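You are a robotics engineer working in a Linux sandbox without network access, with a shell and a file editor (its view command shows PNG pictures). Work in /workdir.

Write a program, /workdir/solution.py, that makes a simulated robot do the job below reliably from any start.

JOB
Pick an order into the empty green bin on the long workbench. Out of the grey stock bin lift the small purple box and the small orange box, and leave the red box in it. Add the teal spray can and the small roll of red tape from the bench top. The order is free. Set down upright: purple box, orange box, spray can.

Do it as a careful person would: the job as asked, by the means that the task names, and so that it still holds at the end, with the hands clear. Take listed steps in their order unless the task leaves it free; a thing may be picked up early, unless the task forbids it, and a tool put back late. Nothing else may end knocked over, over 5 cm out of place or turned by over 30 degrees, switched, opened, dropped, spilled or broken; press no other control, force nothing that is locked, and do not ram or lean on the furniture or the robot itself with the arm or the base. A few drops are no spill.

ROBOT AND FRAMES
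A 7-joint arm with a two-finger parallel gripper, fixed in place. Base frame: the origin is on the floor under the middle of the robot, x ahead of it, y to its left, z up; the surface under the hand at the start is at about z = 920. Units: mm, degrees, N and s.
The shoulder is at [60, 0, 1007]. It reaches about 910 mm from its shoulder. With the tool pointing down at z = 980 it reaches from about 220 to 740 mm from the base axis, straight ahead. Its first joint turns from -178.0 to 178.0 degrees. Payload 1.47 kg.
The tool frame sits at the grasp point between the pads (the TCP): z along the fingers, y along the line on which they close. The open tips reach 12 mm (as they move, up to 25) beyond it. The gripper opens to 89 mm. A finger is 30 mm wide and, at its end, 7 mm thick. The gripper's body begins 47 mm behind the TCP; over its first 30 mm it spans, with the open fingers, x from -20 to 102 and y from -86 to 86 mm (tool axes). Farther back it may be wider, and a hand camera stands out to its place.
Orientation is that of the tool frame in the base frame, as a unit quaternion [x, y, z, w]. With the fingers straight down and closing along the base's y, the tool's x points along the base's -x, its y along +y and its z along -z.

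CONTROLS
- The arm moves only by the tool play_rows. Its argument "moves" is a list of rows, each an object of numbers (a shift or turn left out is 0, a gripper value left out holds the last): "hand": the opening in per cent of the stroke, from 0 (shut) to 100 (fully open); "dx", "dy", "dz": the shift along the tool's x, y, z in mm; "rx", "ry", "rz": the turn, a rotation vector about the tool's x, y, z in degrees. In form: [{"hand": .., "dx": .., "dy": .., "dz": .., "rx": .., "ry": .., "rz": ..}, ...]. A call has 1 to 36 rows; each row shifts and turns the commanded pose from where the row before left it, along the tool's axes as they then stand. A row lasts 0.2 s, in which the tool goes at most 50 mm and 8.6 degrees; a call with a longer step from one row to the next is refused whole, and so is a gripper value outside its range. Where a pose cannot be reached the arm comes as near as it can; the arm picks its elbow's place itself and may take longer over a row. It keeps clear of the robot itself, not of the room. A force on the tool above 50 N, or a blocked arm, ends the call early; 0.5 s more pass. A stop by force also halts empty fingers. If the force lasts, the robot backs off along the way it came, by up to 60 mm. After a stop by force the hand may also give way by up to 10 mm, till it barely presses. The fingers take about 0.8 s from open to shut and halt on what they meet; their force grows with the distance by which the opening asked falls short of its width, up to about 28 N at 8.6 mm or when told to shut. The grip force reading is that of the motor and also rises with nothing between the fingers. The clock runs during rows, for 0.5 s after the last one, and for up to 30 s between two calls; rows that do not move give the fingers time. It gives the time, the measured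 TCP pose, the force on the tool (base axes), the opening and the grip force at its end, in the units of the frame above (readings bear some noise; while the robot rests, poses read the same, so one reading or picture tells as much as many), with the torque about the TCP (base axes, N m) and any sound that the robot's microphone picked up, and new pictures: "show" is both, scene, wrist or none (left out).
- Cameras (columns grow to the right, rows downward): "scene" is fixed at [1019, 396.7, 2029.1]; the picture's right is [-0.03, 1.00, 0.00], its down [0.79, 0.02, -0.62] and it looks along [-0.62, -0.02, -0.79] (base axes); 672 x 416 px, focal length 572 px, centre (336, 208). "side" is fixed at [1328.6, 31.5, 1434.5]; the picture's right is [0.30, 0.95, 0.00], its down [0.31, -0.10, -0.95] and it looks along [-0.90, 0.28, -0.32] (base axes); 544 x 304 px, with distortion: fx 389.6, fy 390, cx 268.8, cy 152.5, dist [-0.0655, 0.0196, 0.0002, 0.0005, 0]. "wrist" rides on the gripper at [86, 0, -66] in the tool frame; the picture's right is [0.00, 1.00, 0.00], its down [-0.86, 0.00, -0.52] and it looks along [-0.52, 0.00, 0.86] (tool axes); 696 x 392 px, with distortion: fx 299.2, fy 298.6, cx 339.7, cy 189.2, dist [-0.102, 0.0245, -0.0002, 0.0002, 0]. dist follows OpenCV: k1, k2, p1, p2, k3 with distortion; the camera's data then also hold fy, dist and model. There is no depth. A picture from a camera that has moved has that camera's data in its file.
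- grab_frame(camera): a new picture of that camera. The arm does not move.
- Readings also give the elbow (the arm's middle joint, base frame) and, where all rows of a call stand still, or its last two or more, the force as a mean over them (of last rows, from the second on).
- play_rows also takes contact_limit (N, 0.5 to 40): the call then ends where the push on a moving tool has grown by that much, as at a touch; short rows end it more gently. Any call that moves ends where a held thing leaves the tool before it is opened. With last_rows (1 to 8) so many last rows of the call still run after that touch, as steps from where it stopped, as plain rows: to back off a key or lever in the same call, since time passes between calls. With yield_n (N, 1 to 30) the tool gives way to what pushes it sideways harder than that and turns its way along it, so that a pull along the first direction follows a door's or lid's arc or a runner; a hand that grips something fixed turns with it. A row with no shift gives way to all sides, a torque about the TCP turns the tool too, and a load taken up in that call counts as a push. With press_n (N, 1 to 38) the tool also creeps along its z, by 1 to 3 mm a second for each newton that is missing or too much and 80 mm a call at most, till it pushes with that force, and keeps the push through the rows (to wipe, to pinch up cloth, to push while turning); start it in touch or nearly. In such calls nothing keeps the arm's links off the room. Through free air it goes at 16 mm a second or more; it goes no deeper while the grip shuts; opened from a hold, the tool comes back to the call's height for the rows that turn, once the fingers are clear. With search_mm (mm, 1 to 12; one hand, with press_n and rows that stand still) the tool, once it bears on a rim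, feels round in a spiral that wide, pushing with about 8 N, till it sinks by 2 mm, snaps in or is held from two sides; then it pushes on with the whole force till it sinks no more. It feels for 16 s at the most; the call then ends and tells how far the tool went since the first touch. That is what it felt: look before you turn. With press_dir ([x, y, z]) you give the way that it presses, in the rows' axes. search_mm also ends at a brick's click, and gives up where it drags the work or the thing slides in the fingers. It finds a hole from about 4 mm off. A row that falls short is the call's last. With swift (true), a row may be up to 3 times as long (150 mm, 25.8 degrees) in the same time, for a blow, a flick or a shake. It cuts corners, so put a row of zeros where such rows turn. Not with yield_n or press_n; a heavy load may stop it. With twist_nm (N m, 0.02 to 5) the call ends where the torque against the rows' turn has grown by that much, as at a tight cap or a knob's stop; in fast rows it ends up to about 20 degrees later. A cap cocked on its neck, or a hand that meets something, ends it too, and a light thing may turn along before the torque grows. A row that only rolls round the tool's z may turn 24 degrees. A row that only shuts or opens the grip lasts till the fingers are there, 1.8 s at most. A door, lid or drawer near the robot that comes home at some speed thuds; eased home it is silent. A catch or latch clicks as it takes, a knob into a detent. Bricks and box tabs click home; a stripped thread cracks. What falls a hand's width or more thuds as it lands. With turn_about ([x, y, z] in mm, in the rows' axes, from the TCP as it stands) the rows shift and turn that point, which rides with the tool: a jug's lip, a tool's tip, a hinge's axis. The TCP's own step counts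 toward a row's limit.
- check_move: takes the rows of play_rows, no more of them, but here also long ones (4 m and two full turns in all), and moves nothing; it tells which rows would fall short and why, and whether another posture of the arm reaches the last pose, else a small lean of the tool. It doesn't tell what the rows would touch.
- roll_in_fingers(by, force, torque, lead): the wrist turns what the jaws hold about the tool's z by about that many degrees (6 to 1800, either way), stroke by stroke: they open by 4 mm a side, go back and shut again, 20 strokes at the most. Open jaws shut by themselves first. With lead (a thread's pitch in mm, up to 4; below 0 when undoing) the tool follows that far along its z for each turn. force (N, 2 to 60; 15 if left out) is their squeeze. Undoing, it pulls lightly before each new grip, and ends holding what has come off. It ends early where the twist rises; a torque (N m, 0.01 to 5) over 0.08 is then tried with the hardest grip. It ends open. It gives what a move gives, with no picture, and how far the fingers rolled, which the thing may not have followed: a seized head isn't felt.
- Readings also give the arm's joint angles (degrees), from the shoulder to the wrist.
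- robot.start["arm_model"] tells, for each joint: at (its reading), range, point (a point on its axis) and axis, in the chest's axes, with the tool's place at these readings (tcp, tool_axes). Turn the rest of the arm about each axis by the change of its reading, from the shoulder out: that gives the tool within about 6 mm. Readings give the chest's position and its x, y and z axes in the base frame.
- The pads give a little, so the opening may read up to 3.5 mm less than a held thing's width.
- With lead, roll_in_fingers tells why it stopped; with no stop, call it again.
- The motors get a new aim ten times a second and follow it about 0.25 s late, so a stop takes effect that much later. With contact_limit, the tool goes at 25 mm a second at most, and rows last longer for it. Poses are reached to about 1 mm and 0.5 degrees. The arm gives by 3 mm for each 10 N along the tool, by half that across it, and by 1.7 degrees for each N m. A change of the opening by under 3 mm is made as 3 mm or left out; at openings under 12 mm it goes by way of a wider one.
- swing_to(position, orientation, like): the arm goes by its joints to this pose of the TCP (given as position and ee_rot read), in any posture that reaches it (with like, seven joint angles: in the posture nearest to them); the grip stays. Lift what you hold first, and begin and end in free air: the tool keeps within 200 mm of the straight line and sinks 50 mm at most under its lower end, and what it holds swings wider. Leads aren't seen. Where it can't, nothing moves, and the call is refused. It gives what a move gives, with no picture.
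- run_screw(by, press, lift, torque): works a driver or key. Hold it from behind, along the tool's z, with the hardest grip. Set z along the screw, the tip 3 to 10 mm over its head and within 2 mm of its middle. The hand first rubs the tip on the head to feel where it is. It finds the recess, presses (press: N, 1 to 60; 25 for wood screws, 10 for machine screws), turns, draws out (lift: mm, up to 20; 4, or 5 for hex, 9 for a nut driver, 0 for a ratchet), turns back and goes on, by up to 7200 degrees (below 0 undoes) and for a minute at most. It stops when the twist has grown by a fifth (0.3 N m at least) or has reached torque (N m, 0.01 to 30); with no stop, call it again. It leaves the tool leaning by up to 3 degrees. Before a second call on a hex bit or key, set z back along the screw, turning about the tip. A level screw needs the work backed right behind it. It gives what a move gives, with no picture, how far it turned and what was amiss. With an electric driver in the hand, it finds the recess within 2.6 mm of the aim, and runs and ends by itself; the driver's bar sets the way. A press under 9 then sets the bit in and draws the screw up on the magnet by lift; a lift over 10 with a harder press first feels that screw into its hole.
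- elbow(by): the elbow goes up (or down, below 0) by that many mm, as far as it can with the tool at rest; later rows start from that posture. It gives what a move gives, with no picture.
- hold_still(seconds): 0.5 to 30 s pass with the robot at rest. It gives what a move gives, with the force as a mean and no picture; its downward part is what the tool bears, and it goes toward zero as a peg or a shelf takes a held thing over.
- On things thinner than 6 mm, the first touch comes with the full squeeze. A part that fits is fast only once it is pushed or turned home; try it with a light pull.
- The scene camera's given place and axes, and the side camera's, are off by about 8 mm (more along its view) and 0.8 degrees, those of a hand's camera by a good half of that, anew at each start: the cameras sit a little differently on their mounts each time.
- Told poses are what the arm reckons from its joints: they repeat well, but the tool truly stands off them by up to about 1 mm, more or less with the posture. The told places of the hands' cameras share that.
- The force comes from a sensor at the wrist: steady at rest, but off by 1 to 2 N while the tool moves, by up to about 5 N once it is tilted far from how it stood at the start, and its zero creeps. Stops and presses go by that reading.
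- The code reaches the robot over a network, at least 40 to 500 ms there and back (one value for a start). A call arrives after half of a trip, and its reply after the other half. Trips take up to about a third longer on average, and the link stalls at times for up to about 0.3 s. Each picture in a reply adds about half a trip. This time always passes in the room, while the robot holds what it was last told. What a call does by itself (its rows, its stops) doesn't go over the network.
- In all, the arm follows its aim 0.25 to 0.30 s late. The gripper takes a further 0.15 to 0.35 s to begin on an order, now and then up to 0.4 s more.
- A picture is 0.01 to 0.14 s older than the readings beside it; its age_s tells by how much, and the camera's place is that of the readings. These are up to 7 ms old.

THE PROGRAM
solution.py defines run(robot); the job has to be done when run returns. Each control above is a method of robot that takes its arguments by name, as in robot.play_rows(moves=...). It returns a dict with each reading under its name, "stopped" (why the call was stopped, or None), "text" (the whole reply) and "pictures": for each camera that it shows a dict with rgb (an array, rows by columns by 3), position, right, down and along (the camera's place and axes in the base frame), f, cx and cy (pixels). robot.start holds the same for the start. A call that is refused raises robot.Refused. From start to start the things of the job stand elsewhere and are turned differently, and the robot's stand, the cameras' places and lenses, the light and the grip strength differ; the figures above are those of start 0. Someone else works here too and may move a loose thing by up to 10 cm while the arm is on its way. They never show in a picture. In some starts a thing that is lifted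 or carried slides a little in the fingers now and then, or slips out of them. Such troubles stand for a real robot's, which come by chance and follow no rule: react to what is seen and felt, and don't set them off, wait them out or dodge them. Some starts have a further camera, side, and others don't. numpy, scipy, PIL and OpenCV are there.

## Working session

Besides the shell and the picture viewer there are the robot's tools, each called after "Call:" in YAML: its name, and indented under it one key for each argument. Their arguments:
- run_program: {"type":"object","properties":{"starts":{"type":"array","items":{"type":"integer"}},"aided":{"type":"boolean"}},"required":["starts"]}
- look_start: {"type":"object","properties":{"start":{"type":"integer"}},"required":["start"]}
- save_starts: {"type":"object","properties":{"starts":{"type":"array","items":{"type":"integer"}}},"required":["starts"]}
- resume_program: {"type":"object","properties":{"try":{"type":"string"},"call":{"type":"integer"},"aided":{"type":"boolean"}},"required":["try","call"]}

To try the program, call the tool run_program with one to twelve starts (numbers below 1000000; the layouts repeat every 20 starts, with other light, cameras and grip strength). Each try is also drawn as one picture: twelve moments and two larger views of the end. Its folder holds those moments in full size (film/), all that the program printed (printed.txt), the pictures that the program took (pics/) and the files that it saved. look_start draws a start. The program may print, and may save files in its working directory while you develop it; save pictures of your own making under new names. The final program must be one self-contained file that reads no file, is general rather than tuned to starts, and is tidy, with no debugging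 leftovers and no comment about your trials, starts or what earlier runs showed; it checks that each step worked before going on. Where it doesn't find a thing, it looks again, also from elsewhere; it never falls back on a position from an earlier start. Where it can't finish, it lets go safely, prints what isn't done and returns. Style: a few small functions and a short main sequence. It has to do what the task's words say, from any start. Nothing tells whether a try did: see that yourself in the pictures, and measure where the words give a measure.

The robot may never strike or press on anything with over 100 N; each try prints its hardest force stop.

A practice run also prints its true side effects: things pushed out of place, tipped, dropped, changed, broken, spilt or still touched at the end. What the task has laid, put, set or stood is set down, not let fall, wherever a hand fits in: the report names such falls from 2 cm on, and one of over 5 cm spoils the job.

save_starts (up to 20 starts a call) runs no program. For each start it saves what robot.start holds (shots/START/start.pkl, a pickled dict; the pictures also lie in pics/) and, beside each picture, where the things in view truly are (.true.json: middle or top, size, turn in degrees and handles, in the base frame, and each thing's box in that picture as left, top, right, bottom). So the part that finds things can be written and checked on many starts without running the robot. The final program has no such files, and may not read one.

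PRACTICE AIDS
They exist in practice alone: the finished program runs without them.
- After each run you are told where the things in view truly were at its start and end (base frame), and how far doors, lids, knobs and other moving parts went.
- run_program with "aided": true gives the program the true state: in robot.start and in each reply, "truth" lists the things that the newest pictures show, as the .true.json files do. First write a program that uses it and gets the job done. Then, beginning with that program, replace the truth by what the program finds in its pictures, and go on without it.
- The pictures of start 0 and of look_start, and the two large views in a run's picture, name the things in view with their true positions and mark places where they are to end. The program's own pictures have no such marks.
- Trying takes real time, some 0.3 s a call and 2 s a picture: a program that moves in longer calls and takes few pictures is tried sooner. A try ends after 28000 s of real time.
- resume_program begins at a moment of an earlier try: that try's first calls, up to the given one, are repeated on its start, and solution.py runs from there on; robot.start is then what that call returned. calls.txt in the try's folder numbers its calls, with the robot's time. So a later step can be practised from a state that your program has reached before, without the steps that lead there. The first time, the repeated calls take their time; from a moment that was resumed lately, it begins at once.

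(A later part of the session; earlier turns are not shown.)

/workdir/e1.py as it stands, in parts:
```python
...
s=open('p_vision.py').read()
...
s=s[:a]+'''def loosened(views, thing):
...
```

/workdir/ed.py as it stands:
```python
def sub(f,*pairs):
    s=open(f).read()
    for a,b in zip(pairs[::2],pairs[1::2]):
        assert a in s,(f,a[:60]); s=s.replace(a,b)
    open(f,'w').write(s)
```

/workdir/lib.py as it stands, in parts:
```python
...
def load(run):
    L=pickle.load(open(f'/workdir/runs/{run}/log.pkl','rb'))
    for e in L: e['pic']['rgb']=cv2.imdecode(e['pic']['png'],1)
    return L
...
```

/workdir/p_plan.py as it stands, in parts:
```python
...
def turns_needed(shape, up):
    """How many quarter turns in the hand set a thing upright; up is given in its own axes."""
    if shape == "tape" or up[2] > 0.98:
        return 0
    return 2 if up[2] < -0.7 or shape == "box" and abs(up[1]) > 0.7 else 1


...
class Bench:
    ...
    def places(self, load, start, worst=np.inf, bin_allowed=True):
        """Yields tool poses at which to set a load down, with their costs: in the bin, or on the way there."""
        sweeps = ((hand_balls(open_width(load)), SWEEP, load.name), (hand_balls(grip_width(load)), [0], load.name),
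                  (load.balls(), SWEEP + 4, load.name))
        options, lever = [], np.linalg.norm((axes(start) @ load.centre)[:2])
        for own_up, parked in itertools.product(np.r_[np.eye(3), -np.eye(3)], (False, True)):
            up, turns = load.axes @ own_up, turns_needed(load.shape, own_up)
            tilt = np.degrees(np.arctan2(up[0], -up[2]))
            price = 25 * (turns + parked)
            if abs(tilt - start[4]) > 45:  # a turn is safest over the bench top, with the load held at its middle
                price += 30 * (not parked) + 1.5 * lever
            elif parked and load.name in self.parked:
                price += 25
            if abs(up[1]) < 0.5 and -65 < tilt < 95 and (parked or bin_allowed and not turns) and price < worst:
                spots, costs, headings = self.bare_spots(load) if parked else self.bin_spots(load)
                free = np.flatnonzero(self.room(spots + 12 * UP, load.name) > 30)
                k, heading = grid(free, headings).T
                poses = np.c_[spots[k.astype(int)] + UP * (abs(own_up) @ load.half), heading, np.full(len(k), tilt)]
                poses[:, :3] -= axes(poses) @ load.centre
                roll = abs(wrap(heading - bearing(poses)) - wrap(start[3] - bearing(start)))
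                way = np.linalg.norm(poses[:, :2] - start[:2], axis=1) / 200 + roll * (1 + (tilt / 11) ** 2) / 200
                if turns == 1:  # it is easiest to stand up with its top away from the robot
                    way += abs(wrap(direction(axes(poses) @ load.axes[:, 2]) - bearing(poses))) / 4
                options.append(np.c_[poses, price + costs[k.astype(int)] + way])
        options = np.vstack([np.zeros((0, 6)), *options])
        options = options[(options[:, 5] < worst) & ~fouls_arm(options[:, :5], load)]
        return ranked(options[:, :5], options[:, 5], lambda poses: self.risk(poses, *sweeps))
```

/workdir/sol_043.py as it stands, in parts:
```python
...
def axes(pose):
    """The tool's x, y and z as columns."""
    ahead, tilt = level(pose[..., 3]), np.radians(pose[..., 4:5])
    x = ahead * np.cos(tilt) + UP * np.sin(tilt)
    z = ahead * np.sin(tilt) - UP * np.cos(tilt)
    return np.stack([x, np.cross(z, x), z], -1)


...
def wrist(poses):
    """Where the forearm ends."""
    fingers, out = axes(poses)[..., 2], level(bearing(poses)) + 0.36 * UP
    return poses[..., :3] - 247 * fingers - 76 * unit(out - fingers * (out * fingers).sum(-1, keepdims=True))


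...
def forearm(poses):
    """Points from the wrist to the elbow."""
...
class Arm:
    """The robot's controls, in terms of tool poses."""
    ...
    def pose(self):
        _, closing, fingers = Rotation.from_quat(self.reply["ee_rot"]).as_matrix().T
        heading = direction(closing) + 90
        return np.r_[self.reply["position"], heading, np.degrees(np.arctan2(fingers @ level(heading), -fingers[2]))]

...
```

View /workdir/runs/044_start282/film.png

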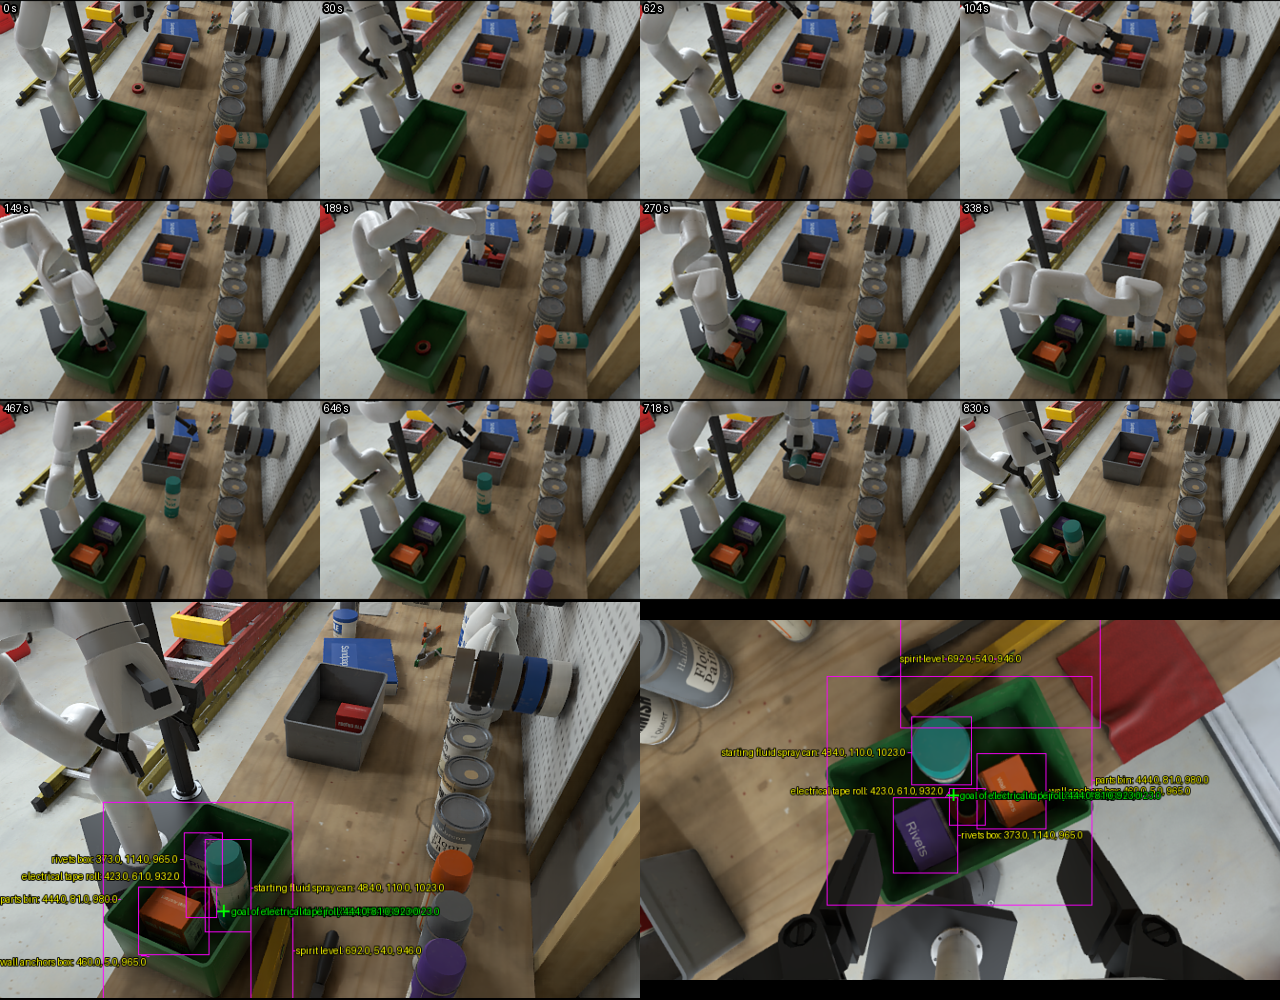

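```bash
cd /workdir; ls runs/044_start282; head -5 runs/044_start282/calls.txt; grep -n -i -E "stop|left|slip" runs/044_start282/calls.txt | head -40; cat t41.py; cat show2.py; cat t62.py
```

```text
calls.txt
film
film.png
pics
printed.txt
solution.py
1 0.5 s grab_frame
2 0.7 s check_move
3 5.1 s play_rows
4 6.6 s play_rows
5 6.7 s grab_frame
import json,glob,sys,numpy as np
for f in sorted(glob.glob(f'runs/{sys.argv[1]}/pics/*_wrist.json'))[int(sys.argv[2]):]:
    d=json.load(open(f)); 
    R=np.array([d['right'],d['down'],d['along']]).T
    y=R[:,0]; z=-0.52*R[:,1]+0.86*R[:,2]; x=np.cross(y,z)
    tcp=np.array(d['position'])-86*x+66*z
    print(f.split('/')[-1][:3],tcp.round(),round(np.degrees(np.arccos(-z[2]/np.linalg.norm(z)))),end=' | ')
import sys,cv2,numpy as np
run=sys.argv[1]; ns=sys.argv[2].split(','); cols=int(sys.argv[3]) if len(sys.argv)>3 else 3; sc=float(sys.argv[4]) if len(sys.argv)>4 else .7
ims=[]
for n in ns:
    im=cv2.imread(f'runs/{run}/pics/{int(n):03d}_wrist.png'); cv2.putText(im,n,(5,24),0,.8,(0,255,255),2); ims.append(cv2.resize(im,None,fx=sc,fy=sc,interpolation=cv2.INTER_AREA))
while len(ims)%cols: ims.append(ims[0]*0)
cv2.imwrite('v/s.png',np.vstack([np.hstack(ims[i:i+cols]) for i in range(0,len(ims),cols)]))
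import sys,glob
run=sys.argv[1]; calls=[l.split() for l in open(f'runs/{run}/calls.txt')]
g=[c for c in calls if c[3]=='grab_frame']; p=sorted(f.split('/')[-1][:-4] for f in glob.glob(f'runs/{run}/pics/*.png') if '/000' not in f)
print(len(g),len(p))
for c,n in zip(g,p):
    if int(n[:3]) in map(int,sys.argv[2:]): print(n,'call',c[0],c[1])
```

```bash
cd /workdir; python t41.py 044_start282 55; echo; awk '$1>=195' runs/044_start282/calls.txt | awk '{printf "%s:%s:%s ", $1,$2,substr($4,1,2)} END{print ""}'
```

```text
257 [ 306.  318. 1283.] 53 | 260 [ 246.  357. 1283.] 53 | 262 [ 259.  310. 1268.] 53 | 264 [ 293.  365. 1296.] 53 | 274 [ 495.  424. 1071.] 10 | 276 [ 493.  426. 1016.] 10 | 280 [492. 426. 977.] 10 | 286 [ 383.  409. 1182.] 80 | 298 [ 356.  379. 1290.] 31 | 305 [ 382.  409. 1205.] 0 | 307 [ 384.  410. 1151.] 0 | 311 [ 385.  411. 1111.] 0 | 319 [ 300.  303. 1283.] 46 | 321 [ 328.  282. 1282.] 46 | 323 [ 273.  325. 1283.] 46 | 325 [ 280.  277. 1274.] 46 | 327 [ 322.  330. 1292.] 46 | 335 [ 383.  408. 1206.] 0 | 337 [ 383.  410. 1150.] 0 | 341 [ 385.  410. 1110.] 0 | 349 [ 301.  302. 1283.] 46 | 351 [ 328.  281. 1283.] 46 | 354 [ 273.  325. 1283.] 45 | 356 [ 280.  276. 1273.] 46 | 358 [ 322.  330. 1293.] 46 | 365 [ 385.  407. 1205.] 0 | 367 [ 385.  410. 1151.] 0 | 372 [ 387.  410. 1111.] 0 | 380 [ 353.  232. 1286.] 38 | 382 [ 375.  203. 1285.] 39 | 384 [ 331.  259. 1285.] 38 | 386 [ 327.  210. 1281.] 38 | 388 [ 380.  253. 1290.] 38 | 400 [ 195.  224. 1072.] 10 | 402 [ 196.  221. 1016.] 10 | 406 [197. 223. 976.] 10 | 412 [ 228.  348. 1181.] 80 | 417 [ 293.  382. 1111.] 11 | 426 [ 290.  316. 1282.] 47 | 428 [ 317.  296. 1282.] 47 | 430 [ 260.  336. 1283.] 47 | 432 [ 269.  289. 1272.] 47 | 434 [ 309.  343. 1293.] 47 | 442 [ 346.  389. 1206.] 0 | 444 [ 346.  392.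 1151.] 0 | 448 [ 347.  392. 1110.] 0 | 457 [ 366.  212. 1286.] 38 | 459 [ 387.  182. 1286.] 38 | 462 [ 347.  241. 1286.] 38 | 464 [ 338.  191. 1282.] 38 | 466 [ 396.  231. 1290.] 38 | 473 [ 289.  400. 1072.] 0 | 475 [ 290.  397. 1017.] 0 | 479 [290. 399. 977.] 0 | 485 [ 381.  561. 1180.] 90 | 490 [ 291.  379. 1112.] 0 | 499 [ 379.   65. 1290.] 31 | 502 [ 386.   53. 1289.] 31 | 504 [ 391.   18. 1290.] 31 | 506 [ 381.   88. 1289.] 31 | 508 [ 351.   48. 1290.] 31 | 510 [ 421.   59. 1289.] 31 | 514 [ 341.  101. 1290.] 30 | 517 [ 422.    2. 1290.] 31 | 521 [ 256.  330. 1284.] 44 | 523 [ 287.  311. 1283.] 44 | 525 [ 227.  348. 1284.] 44 | 527 [ 239.  300. 1275.] 44 | 529 [ 275.  359. 1291.] 44 | 536 [ 276.  408. 1205.] 0 | 538 [ 277.  411. 1152.] 0 | 543 [ 277.  411. 1110.] 0 | 548 [ 483.  109. 1250.] 0 | 557 [ 447.   98. 1289.] 31 | 560 [ 407.   72. 1289.] 31 | 
195:333.3:pl 196:333.4:gr 197:337.8:pl 198:340.0:pl 199:341.6:pl 200:341.7:gr 201:342.1:ch 202:345.2:pl 203:349.0:pl 204:350.1:pl 205:350.2:gr 206:350.6:ch 207:351.8:pl 208:356.5:pl 209:356.6:gr 210:358.1:pl 211:358.2:gr 212:358.6:ch 213:359.9:pl 214:363.8:pl 215:363.9:gr 216:365.6:pl 217:367.6:pl 218:367.8:ch 219:369.4:pl 220:371.7:pl 221:372.9:pl 222:373.0:gr 223:374.5:pl 224:374.6:gr 225:376.3:pl 226:376.4:gr 227:377.9:pl 228:378.0:gr 229:379.8:pl 230:379.9:gr 231:387.6:ch 232:387.9:ch 233:388.1:ch 234:390.7:pl 235:390.9:ch 236:392.1:pl 237:396.4:pl 238:399.4:pl 239:399.5:gr 240:403.3:pl 241:403.4:gr 242:407.7:pl 243:409.9:pl 244:411.6:pl 245:411.7:gr 246:412.1:ch 247:414.9:pl 248:419.0:pl 249:420.1:pl 250:420.1:gr 251:420.6:ch 252:421.9:pl 253:428.5:pl 254:431.6:pl 255:433.0:pl 256:433.2:ch 257:436.6:pl 258:439.5:pl 259:441.0:el 260:442.1:pl 261:442.2:gr 262:442.9:ch 263:444.1:pl 264:444.2:ch 265:445.2:pl 266:447.3:pl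 267:448.9:pl 268:449.0:gr 269:452.8:pl 270:452.9:gr 271:457.2:pl 272:459.4:pl 273:461.1:pl 274:461.2:gr 275:462.4:pl 276:464.1:pl 277:464.2:ch 278:466.7:pl 279:469.1:pl 280:470.4:pl 281:470.5:gr 282:472.0:pl 283:472.1:gr 284:473.8:pl 285:473.9:gr 286:475.4:pl 287:475.5:gr 288:477.2:pl 289:477.3:gr 290:485.2:ch 291:486.4:pl 292:486.5:ch 293:487.6:pl 294:490.2:pl 295:491.9:pl 296:492.0:gr 297:495.7:pl 298:495.8:gr 299:500.2:pl 300:502.4:pl 301:504.0:pl 302:504.1:gr 303:505.4:pl 304:506.9:pl 305:507.0:ch 306:509.5:pl 307:511.9:pl 308:513.5:el 309:514.7:pl 310:514.8:gr 311:516.3:pl 312:516.4:gr 313:518.3:pl 314:518.4:gr 315:519.9:pl 316:520.0:gr 317:521.7:pl 318:521.8:gr 319:528.8:ch 320:530.0:pl 321:530.1:ch 322:531.1:pl 323:533.6:pl 324:535.4:pl 325:535.5:gr 326:539.3:pl 327:539.4:gr 328:543.7:pl 329:545.7:pl 330:547.4:pl 331:547.5:gr 332:548.0:ch 333:550.4:pl 334:551.9:pl 335:554.1:pl 336:554.2:ch 337:556.5:pl 338:557.7:pl 339:557.8:gr 340:559.3:pl 341:559.4:gr 342:561.3:pl 343:561.4:gr 344:562.9:pl 345:563.0:gr 346:564.5:pl 347:564.6:gr 348:572.7:ch 349:573.1:ch 350:573.4:ch 351:573.7:ch 352:576.3:pl 353:576.5:ch 354:578.3:pl 355:583.2:pl 356:585.4:pl 357:586.8:el 358:586.9:gr 359:590.6:pl 360:590.7:gr 361:595.1:pl 362:597.3:pl 363:599.0:pl 364:599.0:gr 365:599.6:ch 366:602.5:pl 367:606.5:pl 368:607.6:pl 369:607.7:gr 370:608.2:ch 371:609.4:pl 372:616.6:pl 373:618.0:pl 374:618.1:gr 375:618.6:ch 376:620.1:pl 377:623.9:pl 378:626.0:pl 379:626.3:ch 380:628.4:pl 381:630.4:pl 382:631.6:pl 383:631.8:gr 384:633.3:pl 385:633.4:gr 386:635.1:pl 387:635.2:gr 388:636.7:pl 389:636.8:gr 390:638.5:pl 391:638.6:gr 392:646.1:ch 393:647.3:pl 394:647.4:ch 395:648.5:pl 396:651.0:pl 397:652.7:pl 398:652.8:gr 399:656.5:pl 400:656.6:gr 401:661.0:pl 402:663.2:pl 403:664.8:pl 404:664.9:gr 405:665.5:ch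 406:667.9:pl 407:669.9:pl 408:672.0:pl 409:672.1:ch 410:673.3:pl 411:675.6:pl 412:676.6:pl 413:676.7:gr 414:678.2:pl 415:678.3:gr 416:680.2:pl 417:680.3:gr 418:681.8:pl 419:681.9:gr 420:683.6:pl 421:683.7:gr 422:691.1:ch 423:693.7:pl 424:693.9:ch 425:694.9:pl 426:699.4:pl 427:702.4:pl 428:702.5:gr 429:706.3:pl 430:706.4:gr 431:710.7:pl 432:712.9:pl 433:714.6:pl 434:714.7:gr 435:715.2:ch 436:718.3:pl 437:722.5:pl 438:723.6:pl 439:723.7:gr 440:724.3:ch 441:725.4:pl 442:729.2:pl 443:730.7:pl 444:730.8:gr 445:731.4:ch 446:732.9:pl 447:737.4:pl 448:739.5:pl 449:739.6:ch 450:741.9:pl 451:745.7:pl 452:746.8:pl 453:746.9:gr 454:747.6:ch 455:748.9:pl 456:749.0:gr 457:750.5:pl 458:750.6:gr 459:752.5:pl 460:752.6:gr 461:754.1:pl 462:754.2:gr 463:755.9:pl 464:756.0:gr 465:760.2:ch 466:761.9:pl 467:762.0:gr 468:762.3:ch 469:764.2:pl 470:764.3:gr 471:764.7:ch 472:765.7:pl 473:769.2:pl 474:769.3:gr 475:770.8:pl 476:770.9:gr 477:772.8:pl 478:772.9:gr 479:774.4:pl 480:774.5:gr 481:776.2:pl 482:776.3:gr 483:782.4:ch 484:783.7:pl 485:783.9:ch 486:784.9:pl 487:787.3:pl 488:789.0:pl 489:789.1:gr 490:792.8:pl 491:792.9:gr 492:797.3:pl 493:799.3:pl 494:801.0:pl 495:801.0:gr 496:801.7:ch 497:804.1:pl 498:807.5:pl 499:808.6:pl 500:808.7:gr 501:810.1:ch 502:811.3:pl 503:818.0:pl 504:821.3:pl 505:822.7:pl 506:822.9:ch 507:825.9:pl 508:828.0:pl 509:828.1:gr 510:828.4:ch 511:829.9:pl 512:830.0:gr 
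```

```bash
cd /workdir; ls runs/044_start282/pics/*_wrist.png | sed 's/.*\///; s/_wrist.png//' | tr '\n' ' '; python t41.py 044_start282 38 | cut -c1-700; python show2.py 044_start282 280,286,298,311,319,341,349,372,380,406,412,417,426,448,457,479,485,490 3 0.62
```

```text
000 001 006 012 016 022 024 026 029 031 040 042 044 047 049 055 057 059 062 064 069 072 074 076 079 084 092 095 099 105 118 124 132 134 139 145 156 162 170 172 176 182 193 198 205 207 217 225 227 232 237 242 244 248 255 257 260 262 264 274 276 280 286 298 305 307 311 319 321 323 325 327 335 337 341 349 351 354 356 358 365 367 372 380 382 384 386 388 400 402 406 412 417 426 428 430 432 434 442 444 448 457 459 462 464 466 473 475 479 485 490 499 502 504 506 508 510 514 517 521 523 525 527 529 536 538 543 548 557 560 170 [1.000e+00 5.930e+02 1.094e+03] 0 | 172 [   2.  594. 1040.] 0 | 176 [   0.  594. 1022.] 0 | 182 [ 455.   17. 1157.] 0 | 193 [ 415.   15. 1290.] 31 | 198 [ 469.  380. 1284.] 62 | 205 [ 616.  488. 1082.] 30 | 207 [ 617.  489. 1026.] 30 | 217 [ 471.  304. 1286.] 37 | 225 [ 535.  353. 1071.] 5 | 227 [ 533.  351. 1017.] 5 | 232 [534. 350. 977.] 5 | 237 [ 381.  500. 1180.] 85 | 242 [ 379.  506. 1133.] 86 | 244 [ 381.  500. 1179.] 85 | 248 [ 384.  501. 1119.] 85 | 255 [ 277.  338. 1282.] 53 | 257 [ 306.  318. 1283.] 53 | 260 [ 246.  357. 1283.] 53 | 262 [ 259.  310. 1268.] 53 | 264 [ 293.  365. 1296.] 53 | 274 [ 495.  424. 1071.] 10 | 276 [ 493.  426. 1016.] 10 | 280 [492. 426. 977.] 10 | 286 [
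```

View /workdir/v/s.png

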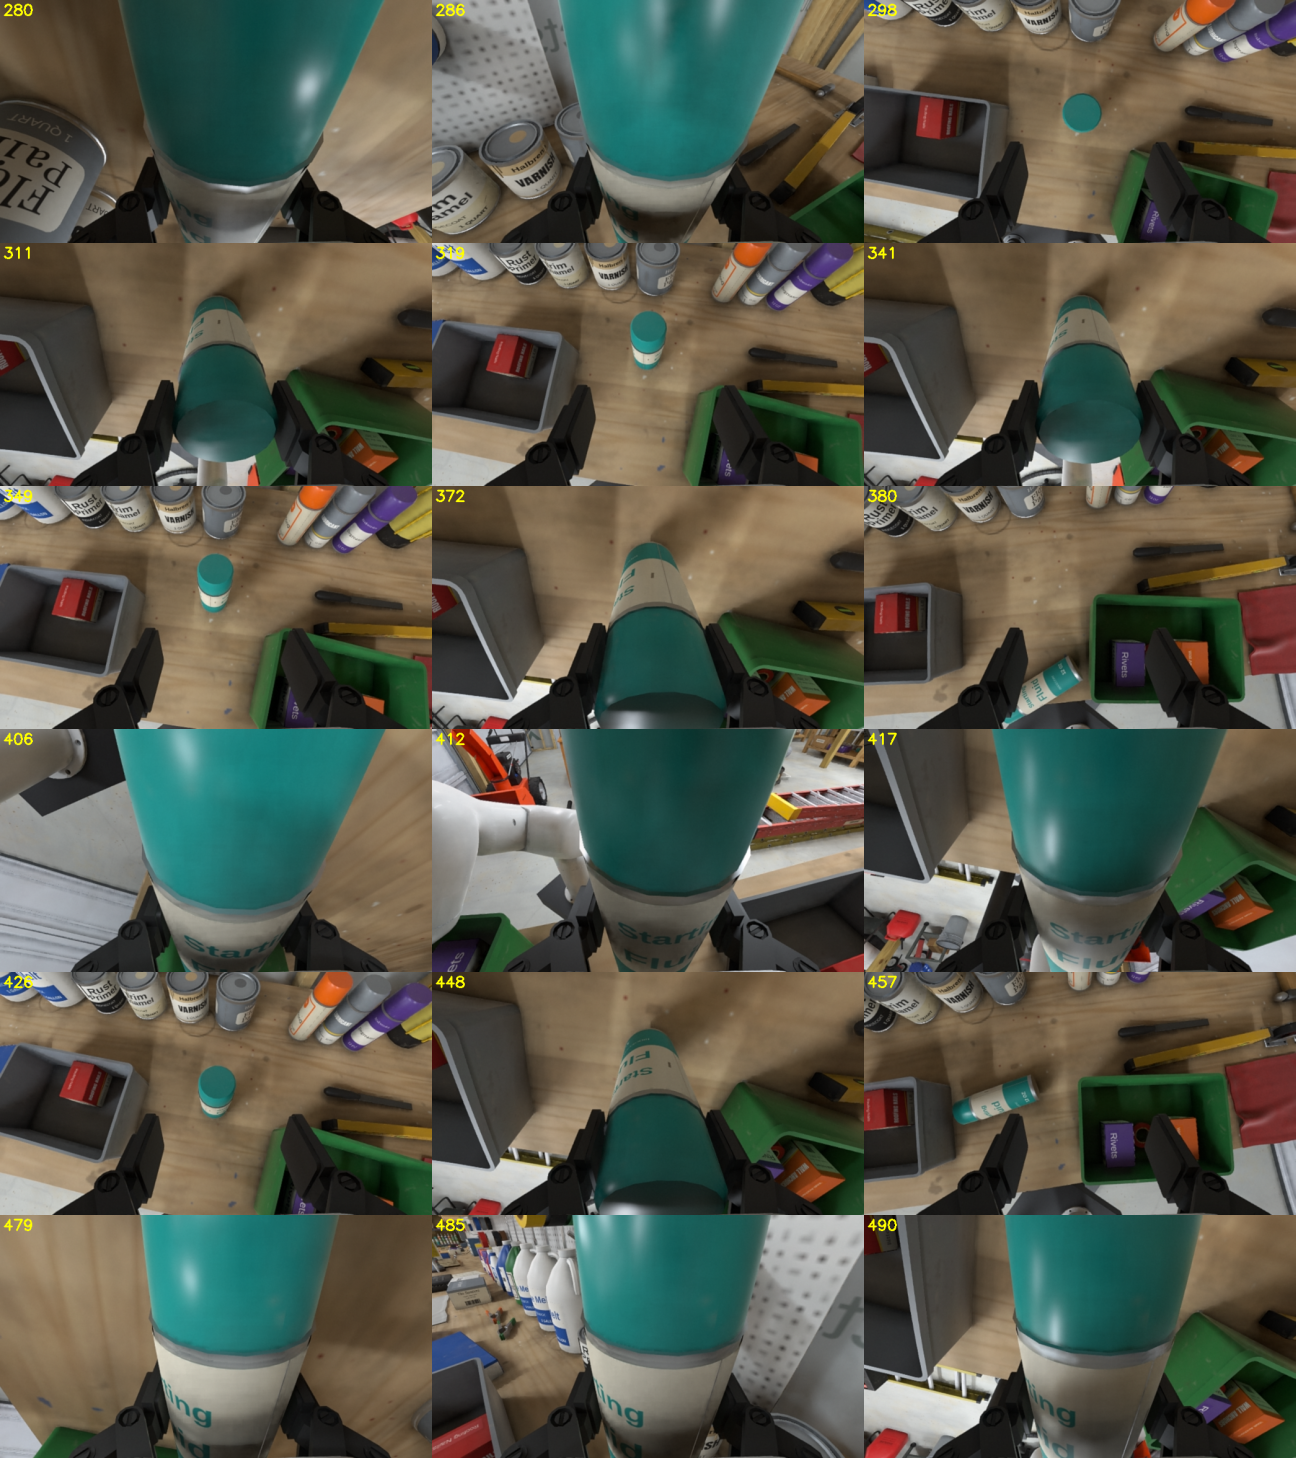

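```bash
cd /workdir; python show2.py 044_start282 193,217,232,237,242,244,248,255,298 3 0.62; python t62.py 044_start282 193 217 232 237 242 244 248 255 280 286 406 412 417 479 485; ls runs/044_start282/film; cat d_spy.py; cat rep.sh
```

```text
137 137
193_wrist call 165 282.1
217_wrist call 186 319.1
232_wrist call 200 341.7
237_wrist call 205 350.2
242_wrist call 209 356.6
244_wrist call 211 358.2
248_wrist call 215 363.9
255_wrist call 222 373.0
280_wrist call 245 411.7
286_wrist call 250 420.1
406_wrist call 364 599.0
412_wrist call 369 607.7
417_wrist call 374 618.1
479_wrist call 434 714.7
485_wrist call 439 723.7
00_0s.png
01_30s.png
02_62s.png
03_104s.png
04_149s.png
05_189s.png
06_270s.png
07_338s.png
08_467s.png
09_646s.png
10_718s.png
11_830s.png


# ---- dev only
import pickle, io, contextlib, time, traceback
np.set_printoptions(precision=1, suppress=True, linewidth=170)
LOG=[];MOUNT=[];TRUE={};TAG=['start']
NAMES={'rivets box':'purple','wall anchors box':'orange','roofing nails box':'red','starting fluid spray can':'can','electrical tape roll':'tape','green parts bin':'green'}
class Spy:
    def __init__(s,robot):
        s.robot=robot; s.start=robot.start; s.Refused=robot.Refused; s.n=0; s.last=0; s.take(robot.start)
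    def __getattr__(s,name):
        def call(**k):
            s.n+=1; r=getattr(s.robot,name)(**k)
            if name=='check_move':
                if 'would fall' in r['text']: print('   check',r['text'][r['text'].find('('):][:110].replace('\n','|'))
            else: s.take(r)
            return r
        return call
    def take(s,r):
        if 'position' in r:
            s.r=r; a=Arm(s); a.reply=r; d=np.array(r['elbow'])-forearm(a.pose)[-1]
            if d[2]<-35 and not r.get('pictures') and s.n-getattr(s,'last',0)>8: s.last=s.n; print('   elbow',s.n,d,a.pose,r['joint angles'])
        for t in r.get('truth',[]):
            n=NAMES.get(t['name'],t['name']); c=np.array(t.get('centre',t.get('top')))
            if n=='parts bin':
                g=[x for x in r['truth'] if x['name']=='green parts bin']
                if g and np.hypot(*(np.array(g[0]['top'])-c)[:2])<30: continue
                if not g and 'green' in TRUE and np.hypot(*(TRUE['green'][0]-c)[:2])<120: continue
                n='grey'
            if n=='green': c=c+[0,0,57]
            if n in TRUE and 'friction' not in n and 'caster' not in n and 'masking' not in n and np.linalg.norm(TRUE[n][0]-c)>3 and s.r['finger_force']<10: print('   !! moved',n,TRUE[n],'->',c,t.get('yaw'),t.get('tilt'),'t',s.r['t'],'tcp',s.r['position'])
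            TRUE[n]=(c,t.get('yaw',0),t.get('tilt',0))
        ex=[l for l in r['text'].split('\n') if l.split(':')[0] not in ('hardest press of base, trunk or arm so far','stops so far','t','position','ee_rot','force','mean force','moment','gripper_width','finger_force','joint angles','elbow',"joints allow a turn about the tool's z of",'chest position','chest axes','taken')]
        if ex and s.n and ('as much as was asked' not in r['text'] or TAG[0].startswith('approach')): print('   TEXT call',s.n,'t',s.r['t'],'|'.join(ex)[:230],s.r['position'],'F',s.r['force'],'M',s.r['moment'],'w',s.r['gripper_width'])
        for cam,pic in r.get('pictures',{}).items():
            d={k:v for k,v in pic.items() if k!='rgb'}; d['png']=cv2.imencode('.png',pic['rgb'])[1]
            LOG.append(dict(mount=MOUNT[0].mount if MOUNT else None,tag=TAG[0],n=s.n,cam=cam,pic=d,true=dict(TRUE),p=np.array(s.r['position']),R=Rotation.from_quat(s.r['ee_rot']).as_matrix(),w=s.r['gripper_width']))
SHORT={'purple box':'purple','orange box':'orange','red box':'red','spray can':'can','tape':'tape','green bin':'green','grey bin':'grey'}
def err(t,frame=None):
    if t is None: return 'None'
    n=SHORT[t.name]; o=f'{n} s{t.score:.2f} up{t.axes[2].round(2).tolist()}'
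    if n not in TRUE: return o+f' at {t.centre}'
    c,yaw,tilt=TRUE[n]; d=t.centre-c
    if frame is not None: d=d@frame
    o+=f' err {d}'
    if t.shape in('box','bin') and not tilt: o+=f' dyaw {wrap(2*(direction(t.axes[:,0])-yaw))/2:.1f}'
    return o+(f' tilt {tilt}' if tilt else '')
def spy_fn(name,show):
    f=globals()[name]
    def g(*a,**k):
        r=f(*a,**k); print('     ',name,show(r,*a)); return r
    globals()[name]=g
def spy_method(name,show=None,tag=None):
    f=getattr(Picker,name)
    def g(s,*a,**k):
        if tag: TAG[0]=name+'_'+tag(s,*a)
        t0=time.process_time(); r=f(s,*a,**k)
        if show: print('  ',name,f'#{s.robot.n} t{s.reply["t"]:.0f} cpu{time.process_time()-t0:.0f}',show(s,r,*a))
        return r
    setattr(Picker,name,g)
spy_fn('recognise',lambda r,v,n,m:err(r) if r else n+' None'); spy_fn('track',lambda r,v,t:err(r) if r else t.name+' None')
rp=lambda p:'None' if p is None else f'{p} r{radius(p):.0f} roll{wrap(p[3]-bearing(p)):.0f}'
spy_method('survey',lambda s,r:s.mount,lambda s:MOUNT.append(s) or '')
spy_method('scan',lambda s,r,spot,n:f'{n} {spot} {r}',lambda s,spot,n:SHORT[n])
spy_method('review',None,lambda s,n:SHORT[n])
spy_method('choose_grasp',lambda s,r,t:f'{t.name} {rp(r[0])} cost {r[1]:.1f} depth {t.centre[2]+t.height/2-r[0][2] if r[0] is not None else 0:.0f}')
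BENCHES=[]
def keep(s,t):
    BENCHES.append(dict(n=s.robot.n,things={k:vars(v) for k,v in s.bench.things.items()},top=s.bench.top.astype('f4'),clutter=s.bench.clutter.astype('f4'),pose=s.pose)); return SHORT[t.name]
spy_method('move_on',None,keep)
spy_method('approach',None,lambda s,t,*a:SHORT[t.name])
spy_method('drag',lambda s,r,t,w:f'{r} {s.pose}')
spy_method('pick',lambda s,r,*a:f'w {s.reply["gripper_width"]} F {s.reply["force"]} joints {s.reply["joint angles"]}')
spy_method('check_load',lambda s,r,v:f'drop {r} {s.load.centre} '+err(s.load.carried(s.pose),axes(s.pose)))
_travel=Picker.travel
def travel(s,legs):
    if legs and s.load: print(f'   carry from z{s.pose[2]:.0f} at z{legs[1][0][2]:.0f} to z{legs[2][-1][2]:.0f} rows',[len(l) for l in legs])
    return _travel(s,legs)
Picker.travel=travel
spy_method('deliver',None,lambda s:SHORT[s.load.name])
spy_method('set_down',lambda s,r,p:f'{r} {rp(p)} dz {s.pose[2]-p[2]:.1f} uv {s.bench.things["green bin"].local(p[:3])[:2]}')
spy_method('let_go',lambda s,r,o:s.pose)
_run=run
def run(robot):
    buf=io.StringIO(); t0=time.process_time()
    try:
        with contextlib.redirect_stdout(buf):
            try: _run(Spy(robot))
            except Exception: traceback.print_exc(file=buf); raise
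    finally:
        pickle.dump(LOG,open('log.pkl','wb')); pickle.dump(BENCHES,open('bench.pkl','wb')); open('out.txt','w').write(buf.getvalue()+f'cpu {time.process_time()-t0:.0f}\n')
        print('\n'.join(l for l in buf.getvalue().split('\n') if l and not l.startswith(' '))[-500:])
for d in runs/$1*; do echo "== $d"; grep -h "TEXT\|check (\|elbow\|!! moved\|^[a-zA-Z]\|set_down.*False\|drop [1-9][0-9]\|drop [4-9]\|drop -[4-9]\|drag\|let_go\|scan.*False" $d/out.txt | grep -v "^cpu\|out of reach, approached as far as the arm can: row 1 \[" | sed 's/the commanded pose is now the measured one//; s/array//' | cut -c1-${2:-190}; done
```

View /workdir/v/s.png

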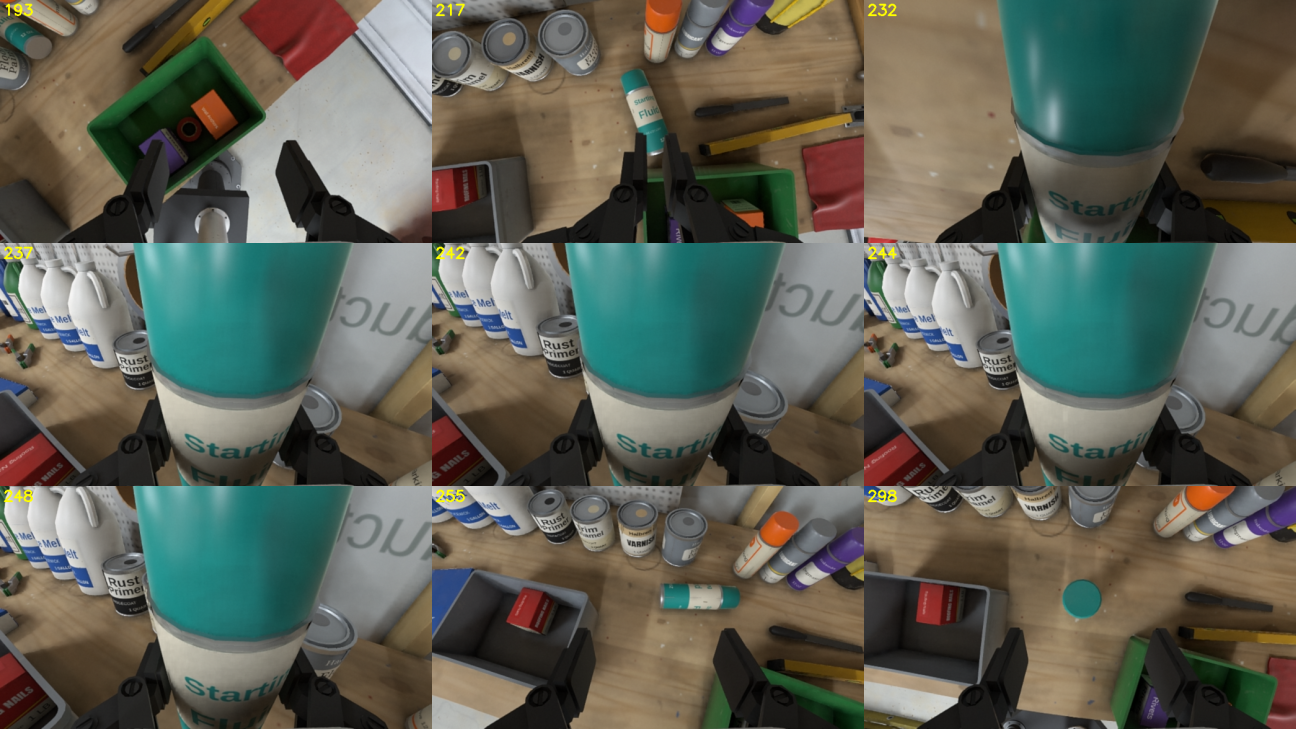

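```bash
cd /workdir; cat d_exp6.py; cat mk.sh; cat ed.py
```

```text
# dev only: tape and boxes were set down before
_isdone=Picker.is_done
def _is_done(s,name):
    if name!='spray can': s.placed.add(name)
    return _isdone(s,name)
Picker.is_done=_is_done
cat p_head.py p_vision.py p_reach.py p_plan.py p_job.py $1 $2 > solution.py; python -m pyflakes solution.py 2>/dev/null | head; python -c "import solution"
def sub(f,*pairs):
    s=open(f).read()
    for a,b in zip(pairs[::2],pairs[1::2]):
        assert a in s,(f,a[:60]); s=s.replace(a,b)
    open(f,'w').write(s)
```

```bash
cd /workdir
python - <<'E'
from ed import sub
sub('p_plan.py',
"""        options, lever = [], np.linalg.norm((axes(start) @ load.centre)[:2])
""",
"""        options, lever = [], np.linalg.norm((axes(start) @ load.centre)[:2])
        needed = turns_needed(load.shape, self.things[load.name].axes[2])
""",
"""            price = 25 * (turns + parked)
""",
"""            price = 25 * (turns + parked + (parked and turns >= needed and load.name in self.parked))
""",
"""            elif parked and load.name in self.parked:
                price += 25
""","")
E
cat > d_exp7.py <<'E'

# dev only: print the arm's posture while a load is turned
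_follow=Arm.follow
def _f(s,poses,**g):
    try: return _follow(s,poses,**g)
    finally:
        if s.load and s.pose[4]>40: print('      arm',s.robot.n,s.pose,'elbow',s.reply['elbow'],'model',forearm(s.pose)[-1],'wrist',wrist(s.pose),'j',s.reply['joint angles'],'F',s.reply['force'],s.reply['stopped'])
Arm.follow=_f
E
cat d_exp6.py d_exp7.py > d_exp8.py; sh mk.sh d_exp8.py d_spy.py
```

```text
(no output)
```

Call:
resume_program:
  try: "044_start282"
  call: 186
  aided: true

```text
start 282: the program ran to its end; ended at 1136 s after 2985 calls; force stops 0; side effects: none; picture: runs/045_start282/film.png
truly, at the start (base frame, mm): rivets box middle [99.0, 495.0, 965.0], turned -135.0 degrees; green parts bin top [435.0, 94.0, 923.0], turned 40.0 degrees; wall anchors box middle [0.0, 594.0, 965.0], turned -135.0 degrees; starting fluid spray can middle [659.0, 561.0, 953.0], turned 148.0 degrees; electrical tape roll middle [163.0, 349.0, 929.0], turned -123.0 degrees; parts bin middle [78.0, 573.0, 980.0], turned -135.0 degrees; roofing nails box middle [113.0, 608.0, 965.0], turned -135.0 degrees; duct tape roll middle [352.0, 706.0, 1211.0], turned -45.0 degrees; friction tape roll middle [385.0, 738.0, 1211.0], turned -45.0 degrees
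truly, at the end (base frame, mm): rivets box middle [362.0, 109.0, 965.0], turned -138.0 degrees; green parts bin top [435.0, 78.0, 923.0], turned 43.0 degrees; wall anchors box middle [458.0, 3.0, 965.0], turned -138.0 degrees; starting fluid spray can middle [342.0, 605.0, 952.0], turned -173.0 degrees; electrical tape roll middle [417.0, 59.0, 932.0], turned -178.0 degrees; duct tape roll middle [352.0, 706.0, 1211.0], turned -45.0 degrees; friction tape roll middle [385.0, 738.0, 1211.0], turned -45.0 degrees; emery cloth roll middle [417.0, 771.0, 1211.0], turned -45.0 degrees; quart varnish can middle [465.0, 682.0, 981.0], turned -18.0 degrees; quart floor paint can middle [553.0, 585.0, 981.0], turned 21.0 degrees; masking tape roll middle [450.0, 803.0, 1211.0], turned -45.0 degrees; quart trim enamel can middle [367.0, 771.0, 981.0], turned -44.0 degrees; roofing nails box middle [113.0, 608.0, 965.0], turned -135.0 degrees; joint tape roll middle [482.0, 836.0, 1211.0], turned -45.0 degrees; parts bin middle [77.0, 573.0, 980.0], turned -135.0 degrees; marking spray can middle [683.0, 429.0, 1020.0], turned 42.0 degrees
here
spray can: it could not be set down
spray can: it could not be set down
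spray can: there is no way there
spray can: it could not be set down
spray can: it could not be set down
spray can: it could not be set down
spray can: the arm fell short
Not done: the tape has not been set down in the green bin.
Not done: the purple box has not been set down in the green bin.
Not done: the orange box has not been set down in the green bin.
Not done: the spray can has not been set down in the green bin.
```

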